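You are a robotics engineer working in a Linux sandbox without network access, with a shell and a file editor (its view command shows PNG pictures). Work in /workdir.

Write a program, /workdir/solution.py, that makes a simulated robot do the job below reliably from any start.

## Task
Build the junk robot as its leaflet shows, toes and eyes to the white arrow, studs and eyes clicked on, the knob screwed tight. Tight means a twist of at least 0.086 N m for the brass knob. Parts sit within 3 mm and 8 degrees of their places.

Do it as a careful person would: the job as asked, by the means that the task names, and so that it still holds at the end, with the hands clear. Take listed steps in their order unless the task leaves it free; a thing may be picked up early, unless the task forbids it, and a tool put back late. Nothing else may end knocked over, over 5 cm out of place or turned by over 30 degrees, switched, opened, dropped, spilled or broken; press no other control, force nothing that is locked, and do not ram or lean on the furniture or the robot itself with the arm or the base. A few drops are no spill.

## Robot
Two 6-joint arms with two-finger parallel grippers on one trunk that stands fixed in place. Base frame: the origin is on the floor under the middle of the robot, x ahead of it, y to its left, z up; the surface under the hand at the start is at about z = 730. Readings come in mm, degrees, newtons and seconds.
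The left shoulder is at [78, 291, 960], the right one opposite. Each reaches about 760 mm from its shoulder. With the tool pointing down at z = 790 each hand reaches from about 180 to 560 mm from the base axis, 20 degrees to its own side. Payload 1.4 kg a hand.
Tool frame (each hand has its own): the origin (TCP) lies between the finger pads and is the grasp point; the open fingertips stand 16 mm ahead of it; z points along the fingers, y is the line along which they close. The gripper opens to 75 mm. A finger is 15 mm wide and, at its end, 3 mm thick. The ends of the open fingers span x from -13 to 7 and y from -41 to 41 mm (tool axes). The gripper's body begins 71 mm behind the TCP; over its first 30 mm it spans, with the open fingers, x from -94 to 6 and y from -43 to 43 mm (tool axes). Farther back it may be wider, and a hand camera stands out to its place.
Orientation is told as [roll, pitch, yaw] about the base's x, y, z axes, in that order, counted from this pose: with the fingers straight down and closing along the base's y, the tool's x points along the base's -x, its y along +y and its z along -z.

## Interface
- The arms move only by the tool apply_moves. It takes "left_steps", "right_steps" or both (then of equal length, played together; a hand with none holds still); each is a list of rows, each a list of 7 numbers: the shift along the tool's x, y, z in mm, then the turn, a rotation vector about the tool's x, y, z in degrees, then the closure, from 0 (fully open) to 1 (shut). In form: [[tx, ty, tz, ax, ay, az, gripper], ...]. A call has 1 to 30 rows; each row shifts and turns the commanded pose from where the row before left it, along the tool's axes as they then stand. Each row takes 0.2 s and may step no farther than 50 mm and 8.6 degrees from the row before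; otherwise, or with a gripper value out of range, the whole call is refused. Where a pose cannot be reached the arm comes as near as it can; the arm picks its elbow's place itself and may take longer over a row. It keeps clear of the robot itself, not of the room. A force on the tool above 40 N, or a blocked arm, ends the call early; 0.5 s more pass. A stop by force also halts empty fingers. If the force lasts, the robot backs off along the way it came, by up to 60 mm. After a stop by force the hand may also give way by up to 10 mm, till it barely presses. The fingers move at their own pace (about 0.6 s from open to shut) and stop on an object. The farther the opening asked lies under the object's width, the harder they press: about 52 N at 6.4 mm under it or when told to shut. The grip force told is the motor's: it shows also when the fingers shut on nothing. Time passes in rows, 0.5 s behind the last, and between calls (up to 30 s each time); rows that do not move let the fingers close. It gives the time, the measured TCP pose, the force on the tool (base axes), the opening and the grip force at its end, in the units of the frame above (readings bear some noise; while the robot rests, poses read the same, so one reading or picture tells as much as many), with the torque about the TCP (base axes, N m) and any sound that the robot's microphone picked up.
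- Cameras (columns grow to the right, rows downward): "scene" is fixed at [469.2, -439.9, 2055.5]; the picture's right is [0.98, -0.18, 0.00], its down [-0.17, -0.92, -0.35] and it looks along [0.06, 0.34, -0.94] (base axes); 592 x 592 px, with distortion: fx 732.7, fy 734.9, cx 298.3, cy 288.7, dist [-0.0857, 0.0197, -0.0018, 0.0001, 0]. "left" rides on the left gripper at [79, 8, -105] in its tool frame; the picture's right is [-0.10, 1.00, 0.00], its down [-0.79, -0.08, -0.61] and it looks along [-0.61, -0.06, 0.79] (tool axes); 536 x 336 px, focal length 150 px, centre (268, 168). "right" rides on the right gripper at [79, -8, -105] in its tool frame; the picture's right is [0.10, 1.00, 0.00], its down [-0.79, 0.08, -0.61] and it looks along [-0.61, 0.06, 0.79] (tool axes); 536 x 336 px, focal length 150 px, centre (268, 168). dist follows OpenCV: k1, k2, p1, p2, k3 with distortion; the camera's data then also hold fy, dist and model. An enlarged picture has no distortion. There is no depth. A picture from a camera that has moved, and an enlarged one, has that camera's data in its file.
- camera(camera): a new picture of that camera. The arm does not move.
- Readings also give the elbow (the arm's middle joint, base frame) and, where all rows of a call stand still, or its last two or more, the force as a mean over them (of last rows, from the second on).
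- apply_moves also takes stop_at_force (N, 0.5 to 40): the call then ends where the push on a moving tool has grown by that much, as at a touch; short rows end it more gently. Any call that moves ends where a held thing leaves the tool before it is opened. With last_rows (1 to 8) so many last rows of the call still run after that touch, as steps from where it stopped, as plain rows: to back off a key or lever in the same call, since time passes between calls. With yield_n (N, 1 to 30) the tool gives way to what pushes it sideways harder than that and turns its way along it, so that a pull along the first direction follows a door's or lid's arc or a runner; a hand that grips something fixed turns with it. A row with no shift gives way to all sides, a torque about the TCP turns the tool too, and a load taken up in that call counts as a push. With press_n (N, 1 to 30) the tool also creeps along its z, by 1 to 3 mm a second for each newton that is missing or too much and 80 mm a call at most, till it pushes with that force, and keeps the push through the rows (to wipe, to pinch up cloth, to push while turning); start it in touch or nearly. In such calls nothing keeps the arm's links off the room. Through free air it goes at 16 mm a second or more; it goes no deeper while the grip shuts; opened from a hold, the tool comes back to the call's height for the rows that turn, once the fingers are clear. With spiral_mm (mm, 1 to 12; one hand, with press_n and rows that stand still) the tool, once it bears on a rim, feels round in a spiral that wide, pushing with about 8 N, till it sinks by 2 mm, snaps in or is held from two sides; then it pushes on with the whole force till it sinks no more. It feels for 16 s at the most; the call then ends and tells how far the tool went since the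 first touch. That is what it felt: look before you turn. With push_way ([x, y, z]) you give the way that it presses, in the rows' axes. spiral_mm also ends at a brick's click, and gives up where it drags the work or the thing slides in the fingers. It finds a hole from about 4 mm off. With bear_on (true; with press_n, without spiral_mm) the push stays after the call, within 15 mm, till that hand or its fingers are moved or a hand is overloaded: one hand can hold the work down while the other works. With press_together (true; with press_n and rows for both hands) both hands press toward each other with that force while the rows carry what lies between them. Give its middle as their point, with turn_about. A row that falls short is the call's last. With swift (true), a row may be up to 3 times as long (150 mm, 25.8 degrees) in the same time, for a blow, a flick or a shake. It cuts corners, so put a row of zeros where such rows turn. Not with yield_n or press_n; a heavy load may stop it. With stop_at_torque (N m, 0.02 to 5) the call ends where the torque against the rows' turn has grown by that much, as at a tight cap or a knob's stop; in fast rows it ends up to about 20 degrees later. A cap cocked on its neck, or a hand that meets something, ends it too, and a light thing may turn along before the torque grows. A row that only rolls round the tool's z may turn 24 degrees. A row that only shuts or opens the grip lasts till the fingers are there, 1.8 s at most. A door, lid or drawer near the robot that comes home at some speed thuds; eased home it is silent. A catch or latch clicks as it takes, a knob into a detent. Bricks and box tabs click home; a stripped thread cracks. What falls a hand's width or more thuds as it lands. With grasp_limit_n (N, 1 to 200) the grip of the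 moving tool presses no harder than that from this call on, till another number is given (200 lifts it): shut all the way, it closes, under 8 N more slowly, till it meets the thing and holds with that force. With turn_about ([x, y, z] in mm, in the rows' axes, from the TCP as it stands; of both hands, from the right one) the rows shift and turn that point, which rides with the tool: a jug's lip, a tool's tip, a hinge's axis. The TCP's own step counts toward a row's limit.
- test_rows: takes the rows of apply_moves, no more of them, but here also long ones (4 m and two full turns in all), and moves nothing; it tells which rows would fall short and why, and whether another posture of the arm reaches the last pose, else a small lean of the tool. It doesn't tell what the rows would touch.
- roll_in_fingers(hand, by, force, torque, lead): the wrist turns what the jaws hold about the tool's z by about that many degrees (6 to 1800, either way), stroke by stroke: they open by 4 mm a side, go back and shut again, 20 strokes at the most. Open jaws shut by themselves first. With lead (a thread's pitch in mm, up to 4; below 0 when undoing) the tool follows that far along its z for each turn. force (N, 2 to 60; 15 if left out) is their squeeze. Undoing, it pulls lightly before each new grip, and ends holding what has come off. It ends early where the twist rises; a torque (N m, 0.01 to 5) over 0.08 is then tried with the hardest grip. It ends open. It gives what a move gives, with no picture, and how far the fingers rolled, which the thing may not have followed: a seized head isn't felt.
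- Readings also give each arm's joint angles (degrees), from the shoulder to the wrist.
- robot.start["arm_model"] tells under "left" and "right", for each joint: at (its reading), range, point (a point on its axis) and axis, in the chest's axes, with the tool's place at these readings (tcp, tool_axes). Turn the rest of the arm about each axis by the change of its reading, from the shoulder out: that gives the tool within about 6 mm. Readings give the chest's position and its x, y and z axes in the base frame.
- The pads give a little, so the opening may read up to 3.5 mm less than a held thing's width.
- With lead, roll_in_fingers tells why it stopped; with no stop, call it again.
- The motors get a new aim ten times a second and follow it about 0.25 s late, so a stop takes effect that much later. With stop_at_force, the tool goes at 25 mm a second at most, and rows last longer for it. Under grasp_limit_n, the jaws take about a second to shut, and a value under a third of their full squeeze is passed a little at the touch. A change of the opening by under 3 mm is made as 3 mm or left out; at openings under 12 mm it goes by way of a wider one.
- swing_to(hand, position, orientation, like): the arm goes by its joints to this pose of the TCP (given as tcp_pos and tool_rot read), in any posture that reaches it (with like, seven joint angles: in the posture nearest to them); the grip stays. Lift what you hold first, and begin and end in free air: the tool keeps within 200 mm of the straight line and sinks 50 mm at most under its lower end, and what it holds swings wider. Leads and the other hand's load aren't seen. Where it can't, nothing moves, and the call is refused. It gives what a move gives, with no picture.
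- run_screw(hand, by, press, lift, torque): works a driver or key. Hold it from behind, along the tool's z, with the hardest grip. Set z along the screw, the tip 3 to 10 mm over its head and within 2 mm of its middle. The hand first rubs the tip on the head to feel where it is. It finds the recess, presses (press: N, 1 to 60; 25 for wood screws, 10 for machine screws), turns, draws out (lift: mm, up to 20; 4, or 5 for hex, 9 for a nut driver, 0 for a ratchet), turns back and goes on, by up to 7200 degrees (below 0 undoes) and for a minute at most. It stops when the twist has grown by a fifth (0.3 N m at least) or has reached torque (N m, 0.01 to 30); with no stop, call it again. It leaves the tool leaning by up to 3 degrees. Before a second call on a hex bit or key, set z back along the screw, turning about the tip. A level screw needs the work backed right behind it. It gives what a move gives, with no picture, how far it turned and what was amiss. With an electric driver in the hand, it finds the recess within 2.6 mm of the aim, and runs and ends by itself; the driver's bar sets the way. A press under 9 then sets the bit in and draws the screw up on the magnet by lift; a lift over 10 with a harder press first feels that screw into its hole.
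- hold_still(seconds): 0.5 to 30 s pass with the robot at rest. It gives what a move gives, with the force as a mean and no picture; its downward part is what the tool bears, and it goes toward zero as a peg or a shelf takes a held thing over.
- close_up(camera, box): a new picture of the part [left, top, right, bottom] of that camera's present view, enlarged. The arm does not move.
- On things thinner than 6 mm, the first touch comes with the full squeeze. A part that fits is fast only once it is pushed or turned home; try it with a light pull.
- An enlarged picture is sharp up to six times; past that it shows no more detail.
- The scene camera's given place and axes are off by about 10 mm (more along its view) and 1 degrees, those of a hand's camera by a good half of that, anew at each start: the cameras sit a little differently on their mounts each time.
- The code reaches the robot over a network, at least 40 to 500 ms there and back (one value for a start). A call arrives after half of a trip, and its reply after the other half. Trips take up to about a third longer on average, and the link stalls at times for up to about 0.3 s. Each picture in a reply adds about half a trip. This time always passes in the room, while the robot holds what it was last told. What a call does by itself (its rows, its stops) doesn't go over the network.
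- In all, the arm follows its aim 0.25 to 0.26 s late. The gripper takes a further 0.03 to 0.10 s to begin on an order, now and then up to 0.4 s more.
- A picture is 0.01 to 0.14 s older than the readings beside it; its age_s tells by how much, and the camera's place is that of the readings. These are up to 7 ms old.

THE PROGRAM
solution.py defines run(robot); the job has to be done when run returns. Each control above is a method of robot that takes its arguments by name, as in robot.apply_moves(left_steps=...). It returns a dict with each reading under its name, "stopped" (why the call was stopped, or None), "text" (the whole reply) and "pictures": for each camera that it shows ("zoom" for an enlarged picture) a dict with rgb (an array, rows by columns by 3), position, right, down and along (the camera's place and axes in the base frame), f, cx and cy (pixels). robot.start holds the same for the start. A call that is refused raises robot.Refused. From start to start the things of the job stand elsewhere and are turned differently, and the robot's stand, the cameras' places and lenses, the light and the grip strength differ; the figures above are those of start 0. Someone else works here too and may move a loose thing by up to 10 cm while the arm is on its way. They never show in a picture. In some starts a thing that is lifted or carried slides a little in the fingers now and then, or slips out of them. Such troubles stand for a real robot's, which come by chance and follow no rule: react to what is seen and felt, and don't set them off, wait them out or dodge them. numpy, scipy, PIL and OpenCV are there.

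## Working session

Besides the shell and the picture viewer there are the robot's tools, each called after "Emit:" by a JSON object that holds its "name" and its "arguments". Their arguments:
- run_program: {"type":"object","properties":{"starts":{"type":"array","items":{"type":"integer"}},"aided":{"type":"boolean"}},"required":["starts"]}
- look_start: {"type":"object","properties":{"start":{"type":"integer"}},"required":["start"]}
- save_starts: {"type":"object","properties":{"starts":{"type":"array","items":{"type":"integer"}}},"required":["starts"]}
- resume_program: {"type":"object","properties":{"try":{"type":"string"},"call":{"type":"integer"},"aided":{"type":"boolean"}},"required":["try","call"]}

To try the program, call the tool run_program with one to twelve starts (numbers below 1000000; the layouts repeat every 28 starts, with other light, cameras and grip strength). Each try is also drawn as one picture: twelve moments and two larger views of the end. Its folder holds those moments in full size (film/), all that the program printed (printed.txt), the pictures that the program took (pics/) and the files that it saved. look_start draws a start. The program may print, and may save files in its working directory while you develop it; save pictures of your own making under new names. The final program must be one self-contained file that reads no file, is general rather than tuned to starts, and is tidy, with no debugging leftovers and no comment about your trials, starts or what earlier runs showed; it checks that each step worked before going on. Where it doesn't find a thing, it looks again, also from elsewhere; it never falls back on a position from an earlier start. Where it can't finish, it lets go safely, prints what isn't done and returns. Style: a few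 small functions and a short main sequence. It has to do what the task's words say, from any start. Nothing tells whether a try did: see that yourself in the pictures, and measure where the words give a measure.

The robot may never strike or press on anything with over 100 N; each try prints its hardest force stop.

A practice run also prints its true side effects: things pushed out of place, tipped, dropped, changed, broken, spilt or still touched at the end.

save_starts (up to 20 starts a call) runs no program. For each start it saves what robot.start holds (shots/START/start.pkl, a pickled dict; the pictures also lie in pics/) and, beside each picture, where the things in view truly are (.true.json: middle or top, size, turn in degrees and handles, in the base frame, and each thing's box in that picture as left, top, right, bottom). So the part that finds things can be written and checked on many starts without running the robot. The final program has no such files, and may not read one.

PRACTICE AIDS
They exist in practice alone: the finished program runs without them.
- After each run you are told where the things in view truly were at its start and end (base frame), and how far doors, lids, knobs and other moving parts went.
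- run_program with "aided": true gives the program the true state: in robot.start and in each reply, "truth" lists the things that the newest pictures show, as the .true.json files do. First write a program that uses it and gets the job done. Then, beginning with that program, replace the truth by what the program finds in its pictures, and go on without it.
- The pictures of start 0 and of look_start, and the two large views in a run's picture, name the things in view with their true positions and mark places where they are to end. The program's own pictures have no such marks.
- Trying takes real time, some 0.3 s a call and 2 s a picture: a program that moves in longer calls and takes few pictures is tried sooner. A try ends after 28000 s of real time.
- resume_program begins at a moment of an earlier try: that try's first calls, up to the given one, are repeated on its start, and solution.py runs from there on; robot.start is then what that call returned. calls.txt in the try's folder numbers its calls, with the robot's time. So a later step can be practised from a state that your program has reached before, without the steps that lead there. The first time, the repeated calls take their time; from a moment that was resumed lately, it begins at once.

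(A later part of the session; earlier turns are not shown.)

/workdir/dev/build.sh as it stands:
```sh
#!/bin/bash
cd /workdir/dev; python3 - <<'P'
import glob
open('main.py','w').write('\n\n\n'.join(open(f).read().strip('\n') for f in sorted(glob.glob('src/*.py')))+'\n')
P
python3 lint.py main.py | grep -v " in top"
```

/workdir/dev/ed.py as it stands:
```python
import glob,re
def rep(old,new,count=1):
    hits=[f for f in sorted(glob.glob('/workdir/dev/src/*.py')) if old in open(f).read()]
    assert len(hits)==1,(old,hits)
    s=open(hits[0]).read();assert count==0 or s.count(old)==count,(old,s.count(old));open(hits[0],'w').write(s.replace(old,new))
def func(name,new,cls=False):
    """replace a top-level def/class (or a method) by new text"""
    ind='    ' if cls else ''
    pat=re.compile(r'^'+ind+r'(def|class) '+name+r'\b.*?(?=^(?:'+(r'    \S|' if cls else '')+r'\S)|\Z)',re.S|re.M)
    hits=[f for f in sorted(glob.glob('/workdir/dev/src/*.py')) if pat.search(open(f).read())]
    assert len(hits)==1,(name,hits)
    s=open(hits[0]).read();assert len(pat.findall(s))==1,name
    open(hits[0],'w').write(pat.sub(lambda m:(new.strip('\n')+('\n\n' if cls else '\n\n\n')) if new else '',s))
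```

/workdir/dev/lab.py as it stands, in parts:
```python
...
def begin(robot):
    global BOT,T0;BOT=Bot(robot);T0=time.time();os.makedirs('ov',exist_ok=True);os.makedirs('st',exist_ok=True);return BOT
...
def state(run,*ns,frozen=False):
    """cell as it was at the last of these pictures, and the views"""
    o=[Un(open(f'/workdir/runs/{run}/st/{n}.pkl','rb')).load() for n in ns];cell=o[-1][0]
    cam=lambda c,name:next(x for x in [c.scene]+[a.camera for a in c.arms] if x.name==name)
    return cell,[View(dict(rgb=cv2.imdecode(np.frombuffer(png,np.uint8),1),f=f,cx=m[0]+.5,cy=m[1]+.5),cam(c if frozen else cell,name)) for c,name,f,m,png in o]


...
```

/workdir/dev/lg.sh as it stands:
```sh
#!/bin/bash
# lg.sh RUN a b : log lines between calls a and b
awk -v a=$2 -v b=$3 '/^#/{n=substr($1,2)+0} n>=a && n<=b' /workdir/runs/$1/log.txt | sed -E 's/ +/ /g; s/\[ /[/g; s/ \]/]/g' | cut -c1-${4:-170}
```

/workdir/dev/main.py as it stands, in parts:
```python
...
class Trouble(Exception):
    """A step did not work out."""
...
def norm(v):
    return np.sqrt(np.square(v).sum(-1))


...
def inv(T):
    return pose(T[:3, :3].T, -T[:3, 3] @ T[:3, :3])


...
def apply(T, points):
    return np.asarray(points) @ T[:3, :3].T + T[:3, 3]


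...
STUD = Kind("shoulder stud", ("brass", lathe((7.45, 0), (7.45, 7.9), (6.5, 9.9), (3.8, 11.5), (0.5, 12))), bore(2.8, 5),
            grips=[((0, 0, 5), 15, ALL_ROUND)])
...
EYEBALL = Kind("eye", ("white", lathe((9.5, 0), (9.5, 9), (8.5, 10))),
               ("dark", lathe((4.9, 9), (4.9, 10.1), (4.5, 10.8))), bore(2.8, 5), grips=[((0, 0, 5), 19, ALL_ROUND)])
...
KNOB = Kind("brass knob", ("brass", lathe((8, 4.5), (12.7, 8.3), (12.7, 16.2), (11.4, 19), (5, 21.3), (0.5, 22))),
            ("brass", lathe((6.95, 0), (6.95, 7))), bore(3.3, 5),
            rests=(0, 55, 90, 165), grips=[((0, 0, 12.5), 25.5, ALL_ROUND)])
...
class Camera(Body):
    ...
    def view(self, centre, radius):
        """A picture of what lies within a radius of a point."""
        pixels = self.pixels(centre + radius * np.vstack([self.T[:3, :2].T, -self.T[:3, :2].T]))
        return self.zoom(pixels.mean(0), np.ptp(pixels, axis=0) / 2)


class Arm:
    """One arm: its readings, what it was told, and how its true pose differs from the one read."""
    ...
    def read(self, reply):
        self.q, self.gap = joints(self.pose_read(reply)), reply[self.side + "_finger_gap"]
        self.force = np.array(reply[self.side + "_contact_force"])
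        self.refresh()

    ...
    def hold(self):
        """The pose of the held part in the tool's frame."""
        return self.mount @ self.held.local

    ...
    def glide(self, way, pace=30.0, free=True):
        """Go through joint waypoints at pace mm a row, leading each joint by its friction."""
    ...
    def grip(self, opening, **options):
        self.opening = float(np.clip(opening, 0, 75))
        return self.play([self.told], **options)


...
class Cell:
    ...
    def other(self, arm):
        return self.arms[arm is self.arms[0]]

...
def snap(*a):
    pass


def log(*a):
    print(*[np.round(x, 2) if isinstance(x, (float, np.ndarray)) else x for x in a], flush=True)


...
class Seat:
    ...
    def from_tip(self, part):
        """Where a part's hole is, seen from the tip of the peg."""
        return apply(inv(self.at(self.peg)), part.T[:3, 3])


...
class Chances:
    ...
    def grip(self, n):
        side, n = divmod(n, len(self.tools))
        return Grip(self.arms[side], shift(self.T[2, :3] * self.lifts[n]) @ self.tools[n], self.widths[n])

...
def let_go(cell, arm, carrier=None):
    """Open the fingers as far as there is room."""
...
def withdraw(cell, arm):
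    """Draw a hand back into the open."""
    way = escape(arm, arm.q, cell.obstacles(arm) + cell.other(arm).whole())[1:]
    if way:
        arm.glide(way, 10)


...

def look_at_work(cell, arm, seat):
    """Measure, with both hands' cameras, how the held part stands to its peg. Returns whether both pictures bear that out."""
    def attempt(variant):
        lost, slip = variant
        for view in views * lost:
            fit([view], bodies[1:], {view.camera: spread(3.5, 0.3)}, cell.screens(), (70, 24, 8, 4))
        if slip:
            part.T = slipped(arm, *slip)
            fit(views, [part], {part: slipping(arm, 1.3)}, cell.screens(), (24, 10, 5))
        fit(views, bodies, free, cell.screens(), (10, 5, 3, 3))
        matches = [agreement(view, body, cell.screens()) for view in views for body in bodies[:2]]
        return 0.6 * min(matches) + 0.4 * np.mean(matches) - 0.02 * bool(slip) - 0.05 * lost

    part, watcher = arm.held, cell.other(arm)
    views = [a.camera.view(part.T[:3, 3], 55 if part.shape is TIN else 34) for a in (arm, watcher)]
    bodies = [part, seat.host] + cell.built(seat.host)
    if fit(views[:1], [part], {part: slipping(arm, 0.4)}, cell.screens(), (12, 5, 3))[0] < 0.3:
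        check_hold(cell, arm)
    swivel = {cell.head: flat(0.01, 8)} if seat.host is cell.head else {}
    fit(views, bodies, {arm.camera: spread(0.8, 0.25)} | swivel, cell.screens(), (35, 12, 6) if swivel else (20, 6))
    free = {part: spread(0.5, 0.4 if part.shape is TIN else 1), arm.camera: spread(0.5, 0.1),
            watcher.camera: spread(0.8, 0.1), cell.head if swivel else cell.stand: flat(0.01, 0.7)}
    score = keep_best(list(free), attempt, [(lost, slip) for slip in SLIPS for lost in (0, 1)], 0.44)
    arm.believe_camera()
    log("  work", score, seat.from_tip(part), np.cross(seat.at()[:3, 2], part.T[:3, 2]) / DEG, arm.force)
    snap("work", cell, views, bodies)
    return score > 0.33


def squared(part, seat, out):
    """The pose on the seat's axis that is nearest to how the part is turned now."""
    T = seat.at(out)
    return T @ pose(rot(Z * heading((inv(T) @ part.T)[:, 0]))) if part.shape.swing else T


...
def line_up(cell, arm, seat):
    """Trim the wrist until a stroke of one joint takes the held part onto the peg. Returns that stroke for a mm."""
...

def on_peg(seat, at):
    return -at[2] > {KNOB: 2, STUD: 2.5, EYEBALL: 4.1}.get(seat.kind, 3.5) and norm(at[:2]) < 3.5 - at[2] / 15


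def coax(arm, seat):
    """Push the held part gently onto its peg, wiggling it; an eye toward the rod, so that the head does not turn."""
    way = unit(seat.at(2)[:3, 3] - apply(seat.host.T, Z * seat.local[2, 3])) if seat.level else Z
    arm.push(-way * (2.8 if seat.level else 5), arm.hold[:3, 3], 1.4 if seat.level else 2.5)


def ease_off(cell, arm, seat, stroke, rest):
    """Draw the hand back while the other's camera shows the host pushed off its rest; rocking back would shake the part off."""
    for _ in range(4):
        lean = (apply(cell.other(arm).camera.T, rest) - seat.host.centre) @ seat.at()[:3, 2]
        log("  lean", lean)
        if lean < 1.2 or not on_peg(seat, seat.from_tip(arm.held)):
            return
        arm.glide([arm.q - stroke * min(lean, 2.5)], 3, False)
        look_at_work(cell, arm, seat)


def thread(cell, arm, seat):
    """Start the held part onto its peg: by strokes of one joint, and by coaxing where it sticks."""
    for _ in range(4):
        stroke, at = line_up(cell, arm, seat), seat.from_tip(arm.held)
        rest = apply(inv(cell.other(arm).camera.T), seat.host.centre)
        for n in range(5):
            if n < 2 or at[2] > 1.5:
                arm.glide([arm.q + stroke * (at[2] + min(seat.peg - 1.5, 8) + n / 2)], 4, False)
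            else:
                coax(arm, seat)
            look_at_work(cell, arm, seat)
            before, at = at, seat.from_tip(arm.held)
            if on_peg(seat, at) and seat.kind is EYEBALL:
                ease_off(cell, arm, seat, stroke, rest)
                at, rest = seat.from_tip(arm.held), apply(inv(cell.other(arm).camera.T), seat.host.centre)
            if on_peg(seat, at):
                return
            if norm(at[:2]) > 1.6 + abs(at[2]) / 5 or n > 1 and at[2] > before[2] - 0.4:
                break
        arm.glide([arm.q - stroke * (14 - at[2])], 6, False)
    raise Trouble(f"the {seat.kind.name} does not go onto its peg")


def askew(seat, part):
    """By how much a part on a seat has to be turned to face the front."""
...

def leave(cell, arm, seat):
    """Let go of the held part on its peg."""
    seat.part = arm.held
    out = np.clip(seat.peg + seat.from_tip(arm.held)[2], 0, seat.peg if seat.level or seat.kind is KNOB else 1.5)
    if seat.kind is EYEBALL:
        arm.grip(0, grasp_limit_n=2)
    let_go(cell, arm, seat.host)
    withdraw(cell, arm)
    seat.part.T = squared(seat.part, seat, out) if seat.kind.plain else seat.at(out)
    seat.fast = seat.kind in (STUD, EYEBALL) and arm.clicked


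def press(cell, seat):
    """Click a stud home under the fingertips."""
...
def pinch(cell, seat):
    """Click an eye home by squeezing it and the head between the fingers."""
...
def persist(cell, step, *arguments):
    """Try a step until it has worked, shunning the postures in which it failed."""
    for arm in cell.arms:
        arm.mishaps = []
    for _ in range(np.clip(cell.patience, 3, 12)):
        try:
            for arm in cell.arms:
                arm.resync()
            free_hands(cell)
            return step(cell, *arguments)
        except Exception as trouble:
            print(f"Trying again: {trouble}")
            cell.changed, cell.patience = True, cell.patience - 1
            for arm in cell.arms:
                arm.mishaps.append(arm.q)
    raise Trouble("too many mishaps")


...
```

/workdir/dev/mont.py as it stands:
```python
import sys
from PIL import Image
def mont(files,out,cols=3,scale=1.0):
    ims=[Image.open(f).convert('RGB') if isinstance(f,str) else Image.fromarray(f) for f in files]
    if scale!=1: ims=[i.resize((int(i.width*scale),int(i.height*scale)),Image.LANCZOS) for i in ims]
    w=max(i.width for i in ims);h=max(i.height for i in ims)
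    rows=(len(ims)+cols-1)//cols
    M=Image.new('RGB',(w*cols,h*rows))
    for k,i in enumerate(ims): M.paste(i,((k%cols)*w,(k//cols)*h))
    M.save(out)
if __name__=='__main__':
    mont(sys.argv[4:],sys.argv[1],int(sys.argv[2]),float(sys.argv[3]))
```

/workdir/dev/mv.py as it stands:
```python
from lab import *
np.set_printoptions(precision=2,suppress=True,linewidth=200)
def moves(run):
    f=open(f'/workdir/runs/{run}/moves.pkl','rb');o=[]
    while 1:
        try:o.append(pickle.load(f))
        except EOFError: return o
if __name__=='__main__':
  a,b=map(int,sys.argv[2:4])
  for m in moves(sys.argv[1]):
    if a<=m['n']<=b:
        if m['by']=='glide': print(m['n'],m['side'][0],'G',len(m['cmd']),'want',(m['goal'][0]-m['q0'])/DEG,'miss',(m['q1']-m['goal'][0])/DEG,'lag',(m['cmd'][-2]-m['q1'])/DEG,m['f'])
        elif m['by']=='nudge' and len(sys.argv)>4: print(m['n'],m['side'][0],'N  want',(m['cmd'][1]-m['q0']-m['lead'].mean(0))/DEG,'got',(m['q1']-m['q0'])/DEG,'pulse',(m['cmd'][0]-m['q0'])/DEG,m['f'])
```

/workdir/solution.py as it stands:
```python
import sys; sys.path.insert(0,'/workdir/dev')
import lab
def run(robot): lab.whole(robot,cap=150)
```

View /tmp/m.png

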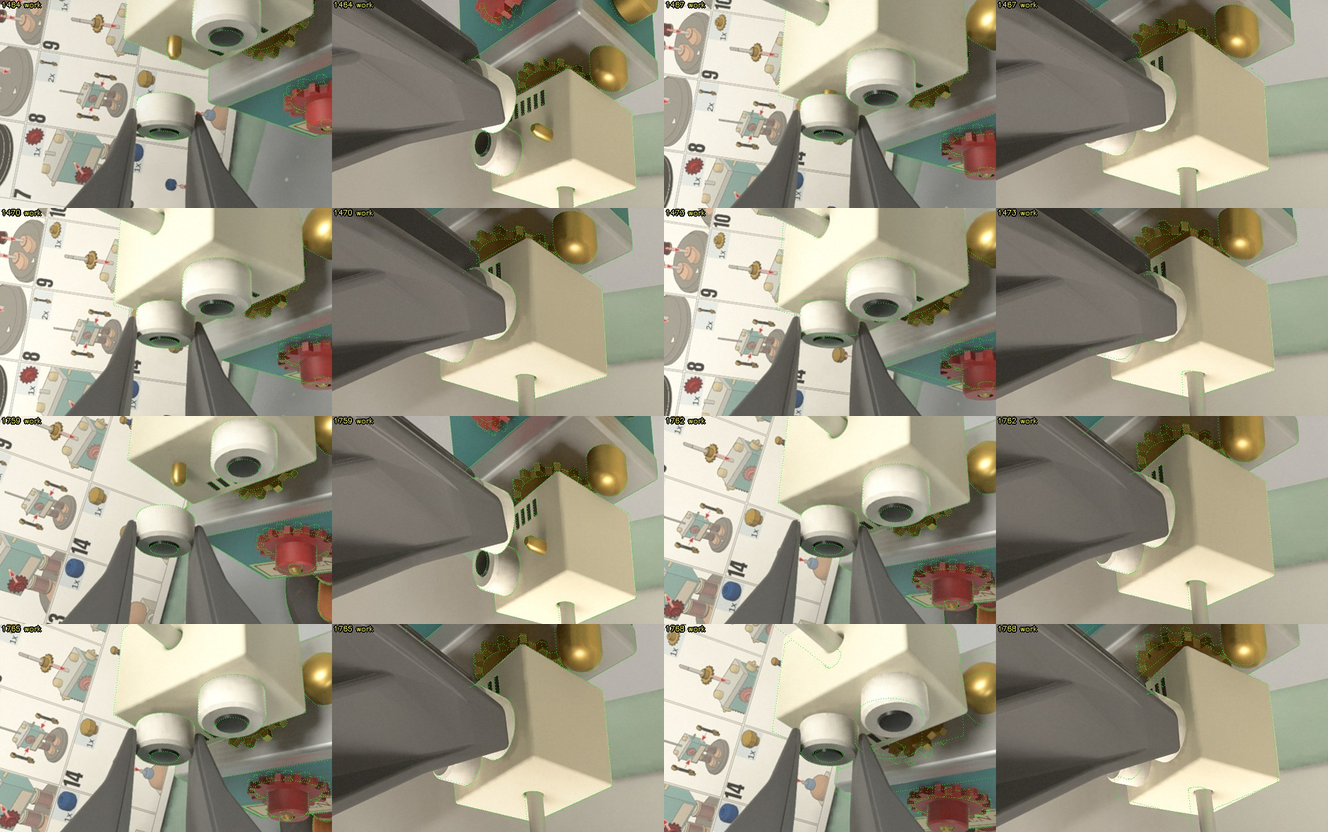

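```bash
cd /workdir/dev; cat > e_.py <<'E'
from ed import *
func('on_peg','''def on_peg(seat, at):
    deep, wide = {KNOB: (2, 3.5), STUD: (2.5, 3.5), EYEBALL: (3.7, 2.1)}.get(seat.kind, (3.5, 3.5))
    return -at[2] > deep and norm(at[:2]) < wide - at[2] / 15
''')
func('ease_off','''def ease_off(cell, arm, seat, stroke, rest):
    """Draw the hand back while the other's camera shows the host pushed off its rest; rocking back would shake the part off."""
    for n in range(6):
        lean = (apply(cell.other(arm).camera.T, rest) - seat.host.centre) @ seat.at()[:3, 2]
        log("  lean", lean)
        if lean < 1.2 or not on_peg(seat, seat.from_tip(arm.held)):
            return
        arm.glide([arm.q - stroke * (min(lean, 2.5) + n / 3)], 3, False)
        look_at_work(cell, arm, seat)
''')
func('thread','''def thread(cell, arm, seat):
    """Start the held part onto its peg: by strokes of one joint, and by coaxing where it sticks."""
    eye = seat.kind is EYEBALL
    for _ in range(4):
        stroke, at = line_up(cell, arm, seat), seat.from_tip(arm.held)
        rest = apply(inv(cell.other(arm).camera.T), seat.host.centre)
        for n in range(5):
            if n < 2 or at[2] > 1.5:
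                arm.glide([arm.q + stroke * (at[2] + min(seat.peg - 1.5, 8) + n / 2)], 4, False)
            else:
                coax(arm, seat)
            if not look_at_work(cell, arm, seat, 0.3) and eye:
                break
            before, at = at, seat.from_tip(arm.held)
            if eye and on_peg(seat, at):
                ease_off(cell, arm, seat, stroke, rest)
                at, rest = seat.from_tip(arm.held), apply(inv(cell.other(arm).camera.T), seat.host.centre)
            if on_peg(seat, at + 0.5 * Z * (eye and n == 0)):
                return
            if norm(at[:2]) > 1.6 + abs(at[2]) / 5 or n > 1 and at[2] > before[2] - 0.4:
                break
        arm.glide([arm.q - stroke * (14 - min(at[2], seat.from_tip(arm.held)[2]))], 6, False)
    raise Trouble(f"the {seat.kind.name} does not go onto its peg")
''')
rep('def look_at_work(cell, arm, seat):','def look_at_work(cell, arm, seat, enough=0.33):')
rep('''    snap("work", cell, views, bodies)
    return score > 0.33''','''    snap("work", cell, views, bodies)
    return score > enough''')
func('leave','''def leave(cell, arm, seat):
    """Let go of the held part on its peg. An eye sits so loosely that the fingers back off it by a stroke of one joint."""
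    seat.part, (stroke, _) = arm.held, arm.stroke(arm.q, arm.hold[:3, 3], seat.at()[:3, 2])
    out = np.clip(seat.peg + seat.from_tip(arm.held)[2], 0, seat.peg if seat.level or seat.kind is KNOB else 1.5)
    if seat.kind is EYEBALL:
        arm.grip(0, grasp_limit_n=2)
    let_go(cell, arm, seat.host)
    if seat.kind is EYEBALL:
        arm.glide([arm.q + 22 * stroke], 4, False)
    withdraw(cell, arm)
    seat.part.T = squared(seat.part, seat, out) if seat.kind.plain else seat.at(out)
    seat.fast = seat.kind in (STUD, EYEBALL) and arm.clicked
''')
E
python3 e_.py; bash build.sh; cat > exp4.py <<'E'
import sys; sys.path.insert(0,'/workdir/dev')
import lab,main
from main import *
CASES={'042_start230':(1241,14),'042_start228':(1470,15),'040_start192':(1089,14)}
def run(robot):
    for run_,(n,si) in CASES.items():
        t=float(open(f'/workdir/runs/{run_}/calls.txt').read().split('\n')[n-1].split()[1])
        if abs(t-robot.start['clock'])<3: break
    print(run_,robot.start['clock'])
    bot=lab.begin(robot);bot.n=n
    cell,_=lab.state(run_,n);lab.CELL=cell
    seat=cell.seats[si];arm=next(a for a in cell.arms if a.held)
    for a in cell.arms:
        if not hasattr(a,'mishaps'): a.mishaps=[]
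    look_at_work(cell,arm,seat)
    watcher=cell.other(arm);c=arm.held.centre
    def pic(tag): lab.snap(tag,cell,[a.camera.view(c,45) for a in (arm,watcher)],[cell.head])
    g,w=Arm.glide,main.withdraw
    def wd(cell,arm): pic('backed');w(cell,arm);pic('out')
    lg=main.let_go
    def lg2(*a): lg(*a);pic('open')
    main.withdraw,main.let_go=wd,lg2
    main.leave(cell,arm,seat)
    main.withdraw=w
    pinch(cell,seat);print(seat.fast,seat.pressed)
E
cp exp4.py ../solution.py
```

```text
(no output)
```

Emit:
{"name": "resume_program", "arguments": {"try": "042_start230", "call": 1241}}

```text
start 230: the program ran to its end; ended at 2288 s after 26 calls; force stops 0; side effects: none; picture: runs/044_start230/film.png
truly, at the start (base frame, mm): iron stand middle [530.0, 196.0, 791.0], turned -151.0 degrees; copper shoe middle [397.0, 58.0, 748.0], turned -166.0 degrees; red cotton reel middle [320.0, 112.0, 758.0], turned 98.0 degrees; china bead middle [450.0, 37.0, 749.0], turned 55.0 degrees; copper shoe middle [510.0, -66.0, 748.0], turned 90.0 degrees; red cotton reel middle [681.0, 16.0, 758.0], turned 174.0 degrees; china bead middle [433.0, -15.0, 749.0], turned 163.0 degrees; tea tin middle [453.0, 351.0, 824.0], turned -45.0 degrees; spring arm middle [703.0, 98.0, 748.0], turned -45.0 degrees; spring arm middle [739.0, 29.0, 745.0], turned -129.0 degrees; red cog middle [424.0, 105.0, 748.0], turned -44.0 degrees; collar cog middle [359.0, 221.0, 748.0], turned -97.0 degrees; spice tin middle [660.0, 148.0, 760.0], turned -45.0 degrees; bell dome middle [370.0, 316.0, 753.0], turned -45.0 degrees; blue bead middle [339.0, 270.0, 749.0], turned -151.0 degrees; shoulder stud middle [383.0, 175.0, 748.0], turned 148.0 degrees
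truly, at the end (base frame, mm): iron stand middle [497.0, 196.0, 791.0], turned -108.0 degrees; copper shoe middle [492.0, 218.0, 764.0], turned -109.0 degrees; red cotton reel middle [503.0, 215.0, 786.0], turned 150.0 degrees; china bead middle [503.0, 215.0, 809.0], turned 124.0 degrees; copper shoe middle [480.0, 182.0, 764.0], turned -108.0 degrees; red cotton reel middle [491.0, 178.0, 786.0], turned -147.0 degrees; china bead middle [491.0, 178.0, 809.0], turned 160.0 degrees; tea tin middle [490.0, 199.0, 898.0], turned -108.0 degrees; spring arm middle [510.0, 238.0, 831.0], turned 162.0 degrees; spring arm middle [484.0, 156.0, 831.0], turned -18.0 degrees; red cog middle [471.0, 206.0, 857.0], turned 72.0 degrees; collar cog middle [497.0, 197.0, 892.0], turned -73.0 degrees; spice tin middle [493.0, 198.0, 916.0], turned -105.0 degrees; bell dome middle [370.0, 316.0, 753.0], turned -45.0 degrees; blue bead middle [339.0, 270.0, 749.0], turned -151.0 degrees; shoulder stud middle [506.0, 225.0, 892.0], turned -20.0 degrees
042_start230 2241.4
#1243   work 0.37 [ 0.03  0.4  -5.34] [-0.41 -1.42 -5.53] [-0.9 -3.2  0.1]
#1259   sees 0.62 0.66 [ 0.04  0.04  0.14  0.07  0.01 -0.19]
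#1261   sees 0.58 0.64 [-0.04  0.06 -0.58  0.05 -0.03 -0.14]
#1264   trim 2 [-0.89  0.02  0.21]
#1265 SOUND heard: snap
#1265   pinch right 0.49 45.1
True True
```

```bash
cd /workdir/dev; ls ../runs | tail -5; ls ../runs/044_start230/ov; python3 mont.py /tmp/m.png 2 0.62 ../runs/044_start230/ov/*open* ../runs/044_start230/ov/*backed* ../runs/044_start230/ov/*out* $(ls ../runs/044_start230/ov/*work* | head -1); diff -r src src_042 | grep -c '^[<>]'
```

```text
042_start235
042_start236
042_start237
042_start264
044_start230
1243_work.jpg
1247_open.jpg
1250_backed.jpg
1253_out.jpg
1258_hand.jpg
1259_see.jpg
1261_see.jpg
42
```

View /tmp/m.png

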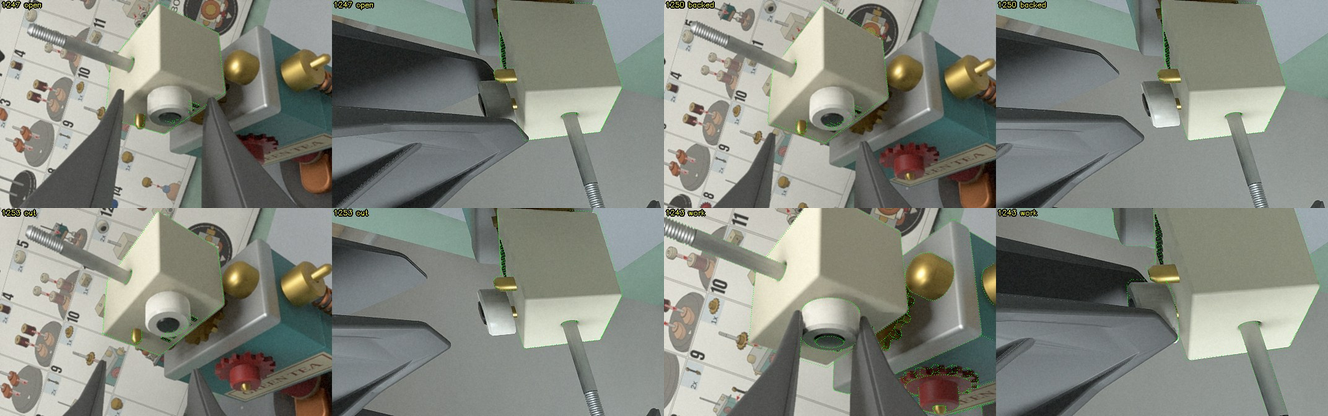

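```bash
cd /workdir/dev; grep '!!' ../runs/042_start*/log.txt | grep -v start233 | sed 's/.*start//; s/.log.txt:/ /; s/Trying again: //' | cut -c1-90; bash lg.sh 042_start224 1090 1124 | cut -c1-110; python3 mv.py 042_start224 1100 1124 | cut -c1-170; bash lg.sh 042_start237 1260 1292 | cut -c1-110;  bash lg.sh 042_start229 1233 1269 | cut -c1-110
```

```text
224 #1124 !! the left arm would pass its limits
226 #159 !! stopped in row 9 (left hand): the held thing left the tool; the commanded pose
226 #847 !! stopped in row 7 (right hand): the held thing left the tool; the commanded pos
228 #858 !! the spring arm does not lie as expected
228 #1290 !! the eye has slipped
228 #1364 !! the eye has slipped
228 #1533 !! the eye does not show on its peg
228 #1870 !! the eye does not show on its peg
228 #1964 !! the eye does not show on its peg
228 #1995 !! GAVE UP eye
229 #817 !! no free way for the left arm
229 #912 !! the spring arm does not lie as expected
229 #1000 !! the right arm would pass its limits
229 #1269 !! the left arm would pass its limits
230 #800 !! the shoulder stud does not lie as expected
230 #1342 !! the eye does not show on its peg
230 #1445 !! the eye does not show on its peg
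230 #1546 !! the eye does not show on its peg
230 #1647 !! the eye does not show on its peg
230 #1751 !! the eye does not show on its peg
230 #1852 !! the eye does not show on its peg
230 #1952 !! the eye does not show on its peg
230 #1983 !! GAVE UP eye
231 #978 !! no collar cog is in sight
235 #276 !! the left arm falls short
235 #299 !! the left arm falls short
235 #767 !! the shoulder stud has been moved
235 #962 !! no free way for the right arm
236 #1312 !! the eye has slipped
236 #1410 !! no free way for the right arm
237 #633 !! the shoulder stud is not between the fingers
237 #741 !! stopped in row 2 (left hand): the force on the tool passed its limit at 43 N (
237 #1292 !! the right arm would pass its limits
264 #588 !! the eye has slipped
264 #715 !! stopped in row 6 (left hand): the held thing left the tool; the commanded pose
#1090 hold 0.55 [-2.04 -0.07 0.78 0.13 -0.32 0.02]
#1090 mounting 0.76 0
#1097 hold 0.62 [-0.13 -0.13 0.22 0.68 -0.03 -0.28]
#1101 work 0.49 [-1.96 -10.35 10.31] [0.2 -0.18 -0.27] [-1.9 3.1 -1.4]
#1104 work 0.51 [1.62 5.96 11.51] [0.44 -0.39 0.41] [-0.5 3.2 0.6]
#1107 trim 3 [0.81 0.87 0.29]
#1109 work 0.53 [1.3 -1.19 12.16] [-0.94 0.85 0.98] [1.9 -4.4 -0.4]
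#1111 trim 2 [0.22 -0.1 0.01]
#1113 work 0.51 [2.69 0.2 12.13] [-0.87 0.79 1.04] [-1.3 2.8 -1.2]
#1116 trim failed 3 [-0.32 3.06 6.55]
#1118 work 0.58 [2.4 -8.17 12.06] [-0.41 0.37 0.95] [2.3 -4.4 -0.1]
#1118 trim failed 0 [0.23 0.72 8.17]
#1121 work 0.52 [0.72 -3.28 -0.36] [0.44 -0.37 1.05] [1.3 -1.6 0.5]
#1124 work 0.53 [0.37 -3.21 10.21] [-0.11 0.08 -3.52] [-1.1 2.6 0.]
#1124 !! Trying again: the left arm would pass its limits
1102 l G 8 want [-0.16  2.15 -6.87  5.91 -0.27 -1.31] miss [ 0.06 -0.69  0.2  -0.45  0.07 -0.08] lag [-0.34  1.9  -1.09  1.47 -1.1  -0.69] [-0.5  3.2  0.6]
1119 l G 9 want [1.92 0.   0.   0.   0.   0.  ] miss [-0.05 -0.14 -0.49 -0.09  0.04  0.14] lag [ 0.35  0.02  0.55 -0.09  0.14  0.05] [ 1.3 -1.6  0.5]
1122 l G 7 want [-1.57  0.    0.    0.    0.    0.  ] miss [ 0.11  0.31 -0.61  0.82 -0.08 -0.16] lag [-0.42 -0.43  2.2  -1.01  0.26  0.35] [-1.1  2.6  0. ]
#1260 hold 0.54 [-1.14 0.15 1.69 0.05 -0.47 -0.2]
#1260 mounting 1.08 0
#1266 hold 0.45 [0.18 -0.03 -0.24 -0.13 0.21 0.15]
#1270 work 0.34 [-1.71 2.29 6.9] [0.44 1.13 1.52] [0.6 3.1 0.3]
#1284 trim failed 13 [0.54 -0.1 1.37]
#1286 work 0.44 [-1.31 0.38 4.99] [-0.33 -0.84 -0.92] [-1.3 -4.8 -0.6]
#1286 trim 0 [-0.23 0.29 -0.37]
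#1289 work 0.4 [1.01 5.19 -0.15] [-0.85 -1.92 0.67] [-0.7 -4.3 0.5]
#1292 work 0.42 [-0.11 10.09 12.57] [-0.77 -1.37 6.68] [0. 0.2 -0.3]
#1292 !! Trying again: the right arm would pass its limits
#1233 hold 0.41 [-0.77 -0.11 0.95 0.62 -0.46 -0.15]
#1233 mounting 0.9 0
#1240 hold 0.52 [-0.38 -0. 0.6 -0.2 0.42 0.23]
#1244 work 0.4 [-2.98 -1.32 11.35] [0.81 -0.86 -1.21] [0. 0.1 -0.8]
#1251 trim 7 [0.64 0.93 0.16]
#1253 work 0.4 [2.8 -0.22 12.49] [0.21 -0.22 -0.7] [-0.8 -1.1 -0.6]
#1254 trim 1 [0.58 0.59 0.01]
#1256 work 0.38 [3.23 0.47 12.55] [1.08 -1.15 -0.42] [-0.1 -0.1 -0.5]
#1258 trim 2 [0.63 0.74 0.25]
#1260 work 0.38 [3.61 -0.83 12.28] [0.3 -0.31 -0.49] [-0.9 0.8 -0.5]
#1261 trim 1 [0.49 0.46 0.07]
#1263 work 0.37 [3.35 0.23 11.88] [0.64 -0.68 -0.11] [-1.1 0.3 -1.5]
#1263 trim 0 [0.57 0.76 -0.24]
#1266 work 0.35 [1.01 -4.31 -8.53] [-4.6 4.93 2.35] [-0.2 -1. 0.]
#1269 work 0.32 [4.05 -0.45 12.18] [-7.86 8.11 -4.25] [0.4 0.4 -0.9]
#1269 !! Trying again: the left arm would pass its limits
```

```bash
cd /workdir/dev; cat src/9b_skill.py
```

```text
# ---------------------------------------------------------------- handling parts

SLIPS = [(), (-3, 0), (3, 0), (-7, 0), (7, 0), (0, -12), (0, 12), (0, -24), (0, 24)]


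def locate_hand(cell, arm, point):
    """Correct an arm's pose, and that of the work, on what its camera sees around a point."""
    view, marks = arm.camera.view(point, 130), [cell.board] + cell.resting()
    play = {part: doubt for part, doubt in ((cell.stand, flat(0.5, 1)), (cell.head, flat(0.01, 3))) if part in cell.built()}
    fit([view], marks, {arm.camera: spread(1.2, 0.3)} | play, cell.screens(), (8, 4, 3))
    arm.believe_camera()
    snap("hand", cell, [view], marks)
    notice_changes(cell, view)


def look_at(cell, point, radius, part=None, earlier=()):
    """A picture of a place by the hand that sees it best, from another side than an earlier one. Its camera is a copy."""
    loose, screens = not (part and part.carrier), cell.resting(part) + [cell.board]
    across = point - earlier[0].camera.T[:3, 3] if earlier else 0 * Z if loose else part.T[:3, 2]
    choices = [(*viewpoint(cell, arm, point, across, screens + other.bodies(), other.whole(), loose), arm)
               for arm, other in (cell.arms, cell.arms[::-1])]
    _, q, arm = max(choices, key=lambda c: c[0])
    if q is None:
        raise Blocked("a part lies where no hand can look at it")
    travel(cell, arm, q)
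    locate_hand(cell, arm, point)
    view = arm.camera.view(point, radius)
    view.camera = copy(view.camera)
    return view


def identify(cell, views, guess):
    """The score and the posed kind of part that best explain what two pictures show where a guess lies."""
    def refined(body):
        second = copy(views[1])
        second.camera = copy(second.camera)
        for doubt, reaches in ((1, (30, 10, 5)), (0.5, (8, 4, 3))):
            free = {body: doubt * spread(2, 120 / body.shape.radius), second.camera: doubt * spread(0.7, 0.1)}
            score = fit([views[0], second], [body], free, screens, reaches)[0]
        return score * (0.6 + 0.4 * colour_match([views[0], second], body, screens)), body

    screens = cell.resting() + [cell.board]
    alike = [k for k in dict.fromkeys(p.shape for p in cell.parts if not p.carrier) if 0.6 < k.radius / guess.shape.radius < 1.6]
    rivals = [body for _, body in proposals(cell, views[0], alike, screens)
              if overlap(body, guess) or body.shape is guess.shape and norm(body.centre - guess.centre) < 25]
    trials = [refined(body) for body in rivals + [copy(guess)]]
    for attempt in range(50):
        trials.sort(key=lambda t: -t[0])
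        if trials[0][0] > 0.7 - 0.006 * attempt:
            break
        body = copy(trials[RANDOM.integers(min(3, len(trials)))][1])
        flip = [0 * X, X, Y, Z][attempt % 4] * np.pi
        body.T = body.T @ about(body.shape.centre, flip) @ about(body.shape.centre, RANDOM.normal(0, 0.25, 3))
        trials.append(refined(body))
    log("  tried", attempt, [(b.shape.name[-4:], round(float(s), 2), int(angle(b.T[:3, 2], Z) / DEG)) for s, b in trials[:12:2]])
    return max(trials, key=lambda t: t[0])


def examine(cell, part):
    """Look at a part from two sides to settle how it lies, and whether it is what it was taken for."""
    guess, views = Body(part.shape, part.T), []
    for _ in range(2):
        part.T = guess.T
        views.append(look_at(cell, guess.centre, 1.3 * part.shape.radius + 14, part, views))
    part.T = None
    score, body = identify(cell, views, guess)
    log("examined", part.shape.name, score, body.centre, body.centre - guess.centre)
    snap("exam", cell, views, [body])
    if score < 0.28 or body.shape is not part.shape:
        cell.phantoms.append(guess)
    if score >= 0.28:
        turn_right_way(views, body, cell.resting())
        alike = [p for p in [part, *cell.parts] if p.shape is body.shape and not p.carrier]
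        part = min(alike, key=lambda p: (p.T is not None, p.sure))
        part.T, part.sure = levelled(cell, body), True


def levelled(cell, body):
    """A body's pose, laid flat on the ground if it is nearly so."""
    up = body.T[:3, 2] * np.sign(body.T[2, 2])
    T = about(body.centre, np.cross(up, Z)) @ body.T
    points = apply(T, body.shape.corners)
    drop = (ground(cell, points) - points[:, 2]).max()
    return shift(Z * drop) @ T if angle(up, Z) < 3.5 * DEG and abs(drop) < 4 else body.T


def searching(cell):
    """Pictures of the table: the scene camera's, then the hands', beginning where the first shows least."""
    park(cell)
    view, cell.phantoms = survey(cell), []
    notice_changes(cell, view)
    spots = [[x, y, 0] for y in (-110, 70, -200, 200) for x in (-240, -80, 80, 240)]
    spots = apply(cell.board.T, spots + RANDOM.uniform(-30, 30, (len(spots), 3)) * [1, 1, 0])
    shown = [visible(cell.scene.T[:3, 3], spot + box((-40, 40), (-40, 40), (8,)), cell.screens()).mean() for spot in spots]
    yield view
    for n in np.argsort(np.add(shown, np.linspace(0, 0.6, len(spots)))):
        with suppress(Blocked):
            yield look_at(cell, spots[n], 110)


def look_round(cell, wanted):
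    """Bring what is known of the loose parts up to date, searching with the hands while a wanted kind is missing."""
    for view in searching(cell):
        for _ in range(4):
            recognise(cell, view)
            for part in cell.loose():
                if part.T is not None and not part.sure:
                    with suppress(Blocked):
                        examine(cell, part)
        cell.changed = False
        if not any(p.T is None and p.shape in wanted for p in cell.parts):
            return


def measure(cell, arm, part, doubt):
    """Correct a resting part's pose, and the hand's own, on the hand's picture of it."""
    if part.T is None:
        raise Trouble(f"the {part.shape.name} has been moved")
    before, turn, bodies = part.T, doubt * min(50 / part.shape.radius, 2), [part]
    free = {part: flat(doubt, turn) if abs(part.T[2, 2]) > 0.9999 else spread(doubt, turn), arm.camera: spread(0.5, 0.15)}
    if part.carrier:
        free = {part: spread_in(part.T, [0.1, 0.1, 0.7], [0.1, 0.1, 0.01 if part.shape.plain else turn]),
                arm.camera: spread(1.2, 0.3)}
    if part.rides(cell.stand):
        bodies += cell.built(part)
    view = arm.camera.view(part.centre + 40 * Z * (part is cell.stand), part.shape.radius + 10 + 15 * (len(bodies) > 1))
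    score = fit([view], bodies, free, cell.screens(), (int(doubt * min(14, 500 / part.shape.radius)) + 4, 6, 3))[0]
    arm.believe_camera()
    log("  sees", score, colour_match([view], part, cell.screens()), twist(before, part.T) / spread(1, 1))
    snap("see", cell, [view], bodies)
    if max(score, agreement(view, part, cell.screens()) - 0.04) < 0.26 - 0.04 * min(part.doubts, 3):
        part.T, part.sure, part.doubts = before, False, part.doubts + 1
        raise Trouble(f"the {part.shape.name} does not lie as expected")
    if part in cell.loose() and turn_right_way([view], part, cell.screens()):
        raise Trouble(f"the {part.shape.name} lies the other way round")


def reach_for(cell, grip, part):
    """Bring the open fingers round a part."""
    arm = grip.arm
    spare = next((s for s in (24, 18) if room(cell, grip, part.T, None, s + 4) > 1), 12)
    set_fingers(cell, arm, min(grip.width + spare, 75))
    travel(cell, arm, arm.solve(shift(Z * 25) @ part.T @ grip.local))
    locate_hand(cell, arm, part.centre)
    for height, doubt in ((7, 2.0), (0, 0.7)):
        measure(cell, arm, part, doubt)
        arm.go(shift(Z * height) @ part.T @ grip.local, 10, free=height > 0)
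    arm.trim(part.T @ grip.local, [Z * 12], Z, 1.2, 0.9)


def pick(cell, grip, part):
    """Take hold of a part."""
    arm = grip.arm
    reach_for(cell, grip, part)
    arm.grip(0, grasp_limit_n=FIRM)
    log("  gap", arm.gap, grip.width, arm.force)
    if abs(arm.gap - grip.width) > 4.5:
        raise Trouble(f"the {part.shape.name} is not between the fingers")
    arm.held, arm.clicked = part, False
    part.attach(arm.camera)
    part.T = shift(-arm.T[:3, 1] * (arm.hold @ grip.local)[1, 3]) @ part.T


def check_hold(cell, arm):
    """Measure how the part sits in the fingers."""
    def attempt(slip):
        part.T, doubt = slipped(arm, *slip), 2 if slip else 1
        score = fit([view], [part], {part: slipping(arm, doubt)}, cell.screens(), (20 * doubt, 8 * doubt, 6, 3))[0]
        return score - norm(np.array(slip)) / 400

    part, before = arm.held, arm.held.local
    view = arm.camera.view(part.centre, part.shape.radius + 10)
    score = keep_best([part], attempt, SLIPS, 0.5)
    log("  hold", score, twist(arm.mount @ before, arm.hold) / spread(1, 1))
    snap("hold", cell, [view], [part])
    if score < 0.25 or arm.gap < 2:
        part.local = before
        raise Trouble(f"the {part.shape.name} has slipped")


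def slipped(arm, depth=0, swing=0):
    """The held part's pose had it moved as the hand's own camera hardly shows: along its sight, or round between the pads."""
    T = about(apply(arm.T, 11 * Z), arm.T[:3, 1] * swing * DEG) @ arm.held.T
    return shift(depth * unit(T[:3, 3] - arm.camera.T[:3, 3])) @ T


def slipping(arm, doubt):
    """The spread of a held part's pose: between the pads it slides and swings more easily than across them."""
    return spread_in(arm.T, [1.5, 0.7, 1.5], np.array([2, 3, 2]) * min(1, 40 / arm.held.shape.radius)) * doubt ** 2


def lift(cell, grip, part):
    log("take", part.shape.name, grip.arm.side, "lean", angle(grip.local[:3, 2], -Z) / DEG * np.sign(-grip.local[2, 0]), part.centre)
    pick(cell, grip, part)
    grip.arm.go(shift(Z * 25) @ grip.arm.T, 12)
    check_hold(cell, grip.arm)
    grip.local = inv(grip.arm.hold)


def let_go(cell, arm, carrier=None):
    """Open the fingers as far as there is room."""
    part, gap = arm.held, arm.gap
    part.attach(carrier)
    arm.held = None
    if part is cell.stand:
        part.T = pose(rot(Z * heading(part.T[:, 0])), [*part.T[:2, 3], cell.board.T[2, 3]])
    arm.grip(next((gap + s for s in (18, 12) if clearance(fingers(arm.T, gap + s + 3), cell.resting(part)) > 0), gap + 8))


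def withdraw(cell, arm):
    """Draw a hand back into the open."""
    way = escape(arm, arm.q, cell.obstacles(arm) + cell.other(arm).whole())[1:]
    if way:
        arm.glide(way, 10)


def lay_down(cell, arm, T):
    part = arm.held
    travel(cell, arm, arm.solve(shift(Z * 18) @ T @ inv(arm.hold)))
    locate_hand(cell, arm, part.centre)
    with suppress(Trouble):
        check_hold(cell, arm)
    arm.go(shift(-Z) @ T @ inv(arm.hold), 7, free=False)
    log("  laid", twist(T, part.T) / spread(1, 1), arm.force)
    let_go(cell, arm)
    part.T, part.regrips = shift((part.centre - apply(T, part.shape.centre)) * [1, 1, 0]) @ T, part.regrips + 1
    withdraw(cell, arm)
    if abs(T[2, 2]) > 0.9999:
        measure(cell, arm, part, 2.0)
    else:
        part.sure, cell.changed = False, True


def hover(cell, arm, part, T, gap):
    """Bring the fingertips to just over a pose in which they are at a part. Returns that pose, newly measured."""
    set_fingers(cell, arm, gap)
    travel(cell, arm, arm.solve(shift(Z * 22) @ T))
    before = part.centre
    locate_hand(cell, arm, part.centre)
    measure(cell, arm, part, 2.0)
    T = shift(part.centre - before) @ T
    arm.go(shift(Z * 9) @ T, 8)
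    if part.carrier:
        with suppress(Trouble):
            measure(cell, arm, part, 1.0)
    arm.trim(shift(Z * 9) @ T, [Z * 16], Z, 1.2, 6)
    return T


def drag(cell, part, arm, start, pull, gap, force):
    """Drag a part along with the fingertips, then look where it has got to."""
    log("drag", part.shape.name, arm.side, start[:3, 3], pull, force, arm.solve(start) / DEG)
    start = shift(Z * -10) @ hover(cell, arm, part, start, gap)
    arm.go(start, 8, free=False)
    way = [arm.solve(shift(step) @ start) for step in np.linspace(0, pull, 6)]
    pushes = [force * (0.3 * unit(pull) * (n > 0) - Z) for n in range(6)]
    arm.glide([q + arm.sway(q, Z * 16) @ push / STIFFNESS for q, push in zip(way, pushes)], 7, False)
    arm.go(shift(Z * 45) @ arm.T, 12)
    cell.drags.append((part.centre, pull))
    part.T = None
    look_round(cell, [part.shape])


def move_aside(cell, part):
    """Pick a part up and lay it down in easy reach, upright or else as it lies. Returns whether that can be done."""
    holds = free_grips(cell, part, 12)
    for rests in (None, [part.T[:3, :3]]) if holds else ():
        grip, place = way_aside(cell, part, holds, rests)
        if grip:
            lift(cell, grip, part)
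            lay_down(cell, grip.arm, place)
            return True
    return False


def bring_near(cell, part):
    """Do one thing that makes a part easier to take: move it, drag it, or clear a neighbour away."""
    def hinders(other):
        T, other.T = other.T, None
        takeable = free_grips(cell, part, 1) or best_drag(cell, part)
        other.T = T
        return bool(takeable)

    if move_aside(cell, part):
        return
    if way := best_drag(cell, part):
        return drag(cell, part, *way)
    neighbours = sorted(cell.loose(), key=lambda p: norm(p.centre - part.centre) - p.shape.radius)[:4]
    neighbours = [p for p in neighbours if p is not part and p.sure and p.regrips < 3 and norm(p.centre - part.centre) < 220]
    if not any(move_aside(cell, p) for p in sorted(neighbours, key=hinders, reverse=True)):
        raise Trouble(f"the {part.shape.name} is out of reach")


def gather(cell):
    """Bring near those parts that would be out of reach behind the finished robot."""
    for _ in range(10):
        cell.fixed.append(Body(TOWER, cell.stand.T))
        hidden = [p for p in cell.loose() if p is not cell.tin and p.sure and len(free_grips(cell, p, 2)) < 2]
        cell.fixed.pop()
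        if not hidden:
            return
        bring_near(cell, min(hidden, key=lambda p: (not free_grips(cell, p, 1), awkwardness(cell, p, p.T))))


def turn_stand(cell, wanted):
    """Slide the stand round on the spot, by the lid of the tin."""
    stand = cell.stand
    for _ in range(6):
        plans = ((*turning_grip(cell, stand, wanted, pull), pull) for pull in (drawn_in(cell), 0 * X))
        grip, turn, pull = next((plan for plan in plans if plan[0]), [None] * 3) if abs(wanted) > 7 * DEG else [None] * 3
        if grip is None:
            return
        log("turn stand", grip.arm.side, turn / DEG, wanted / DEG, pull)
        pick(cell, grip, stand)
        arm, start = grip.arm, stand.T
        if any(pull):
            arm.go(shift(pull) @ arm.T, 6, free=False)
        arm.circle(stand.T[:3, 3], turn, 12)
        let_go(cell, arm)
        measure(cell, arm, stand, 2.5)
        withdraw(cell, arm)
        wanted -= turn + wrap(heading(stand.T[:, 0]) - heading(start[:, 0]) - turn)
    raise Trouble("the stand does not turn")
```

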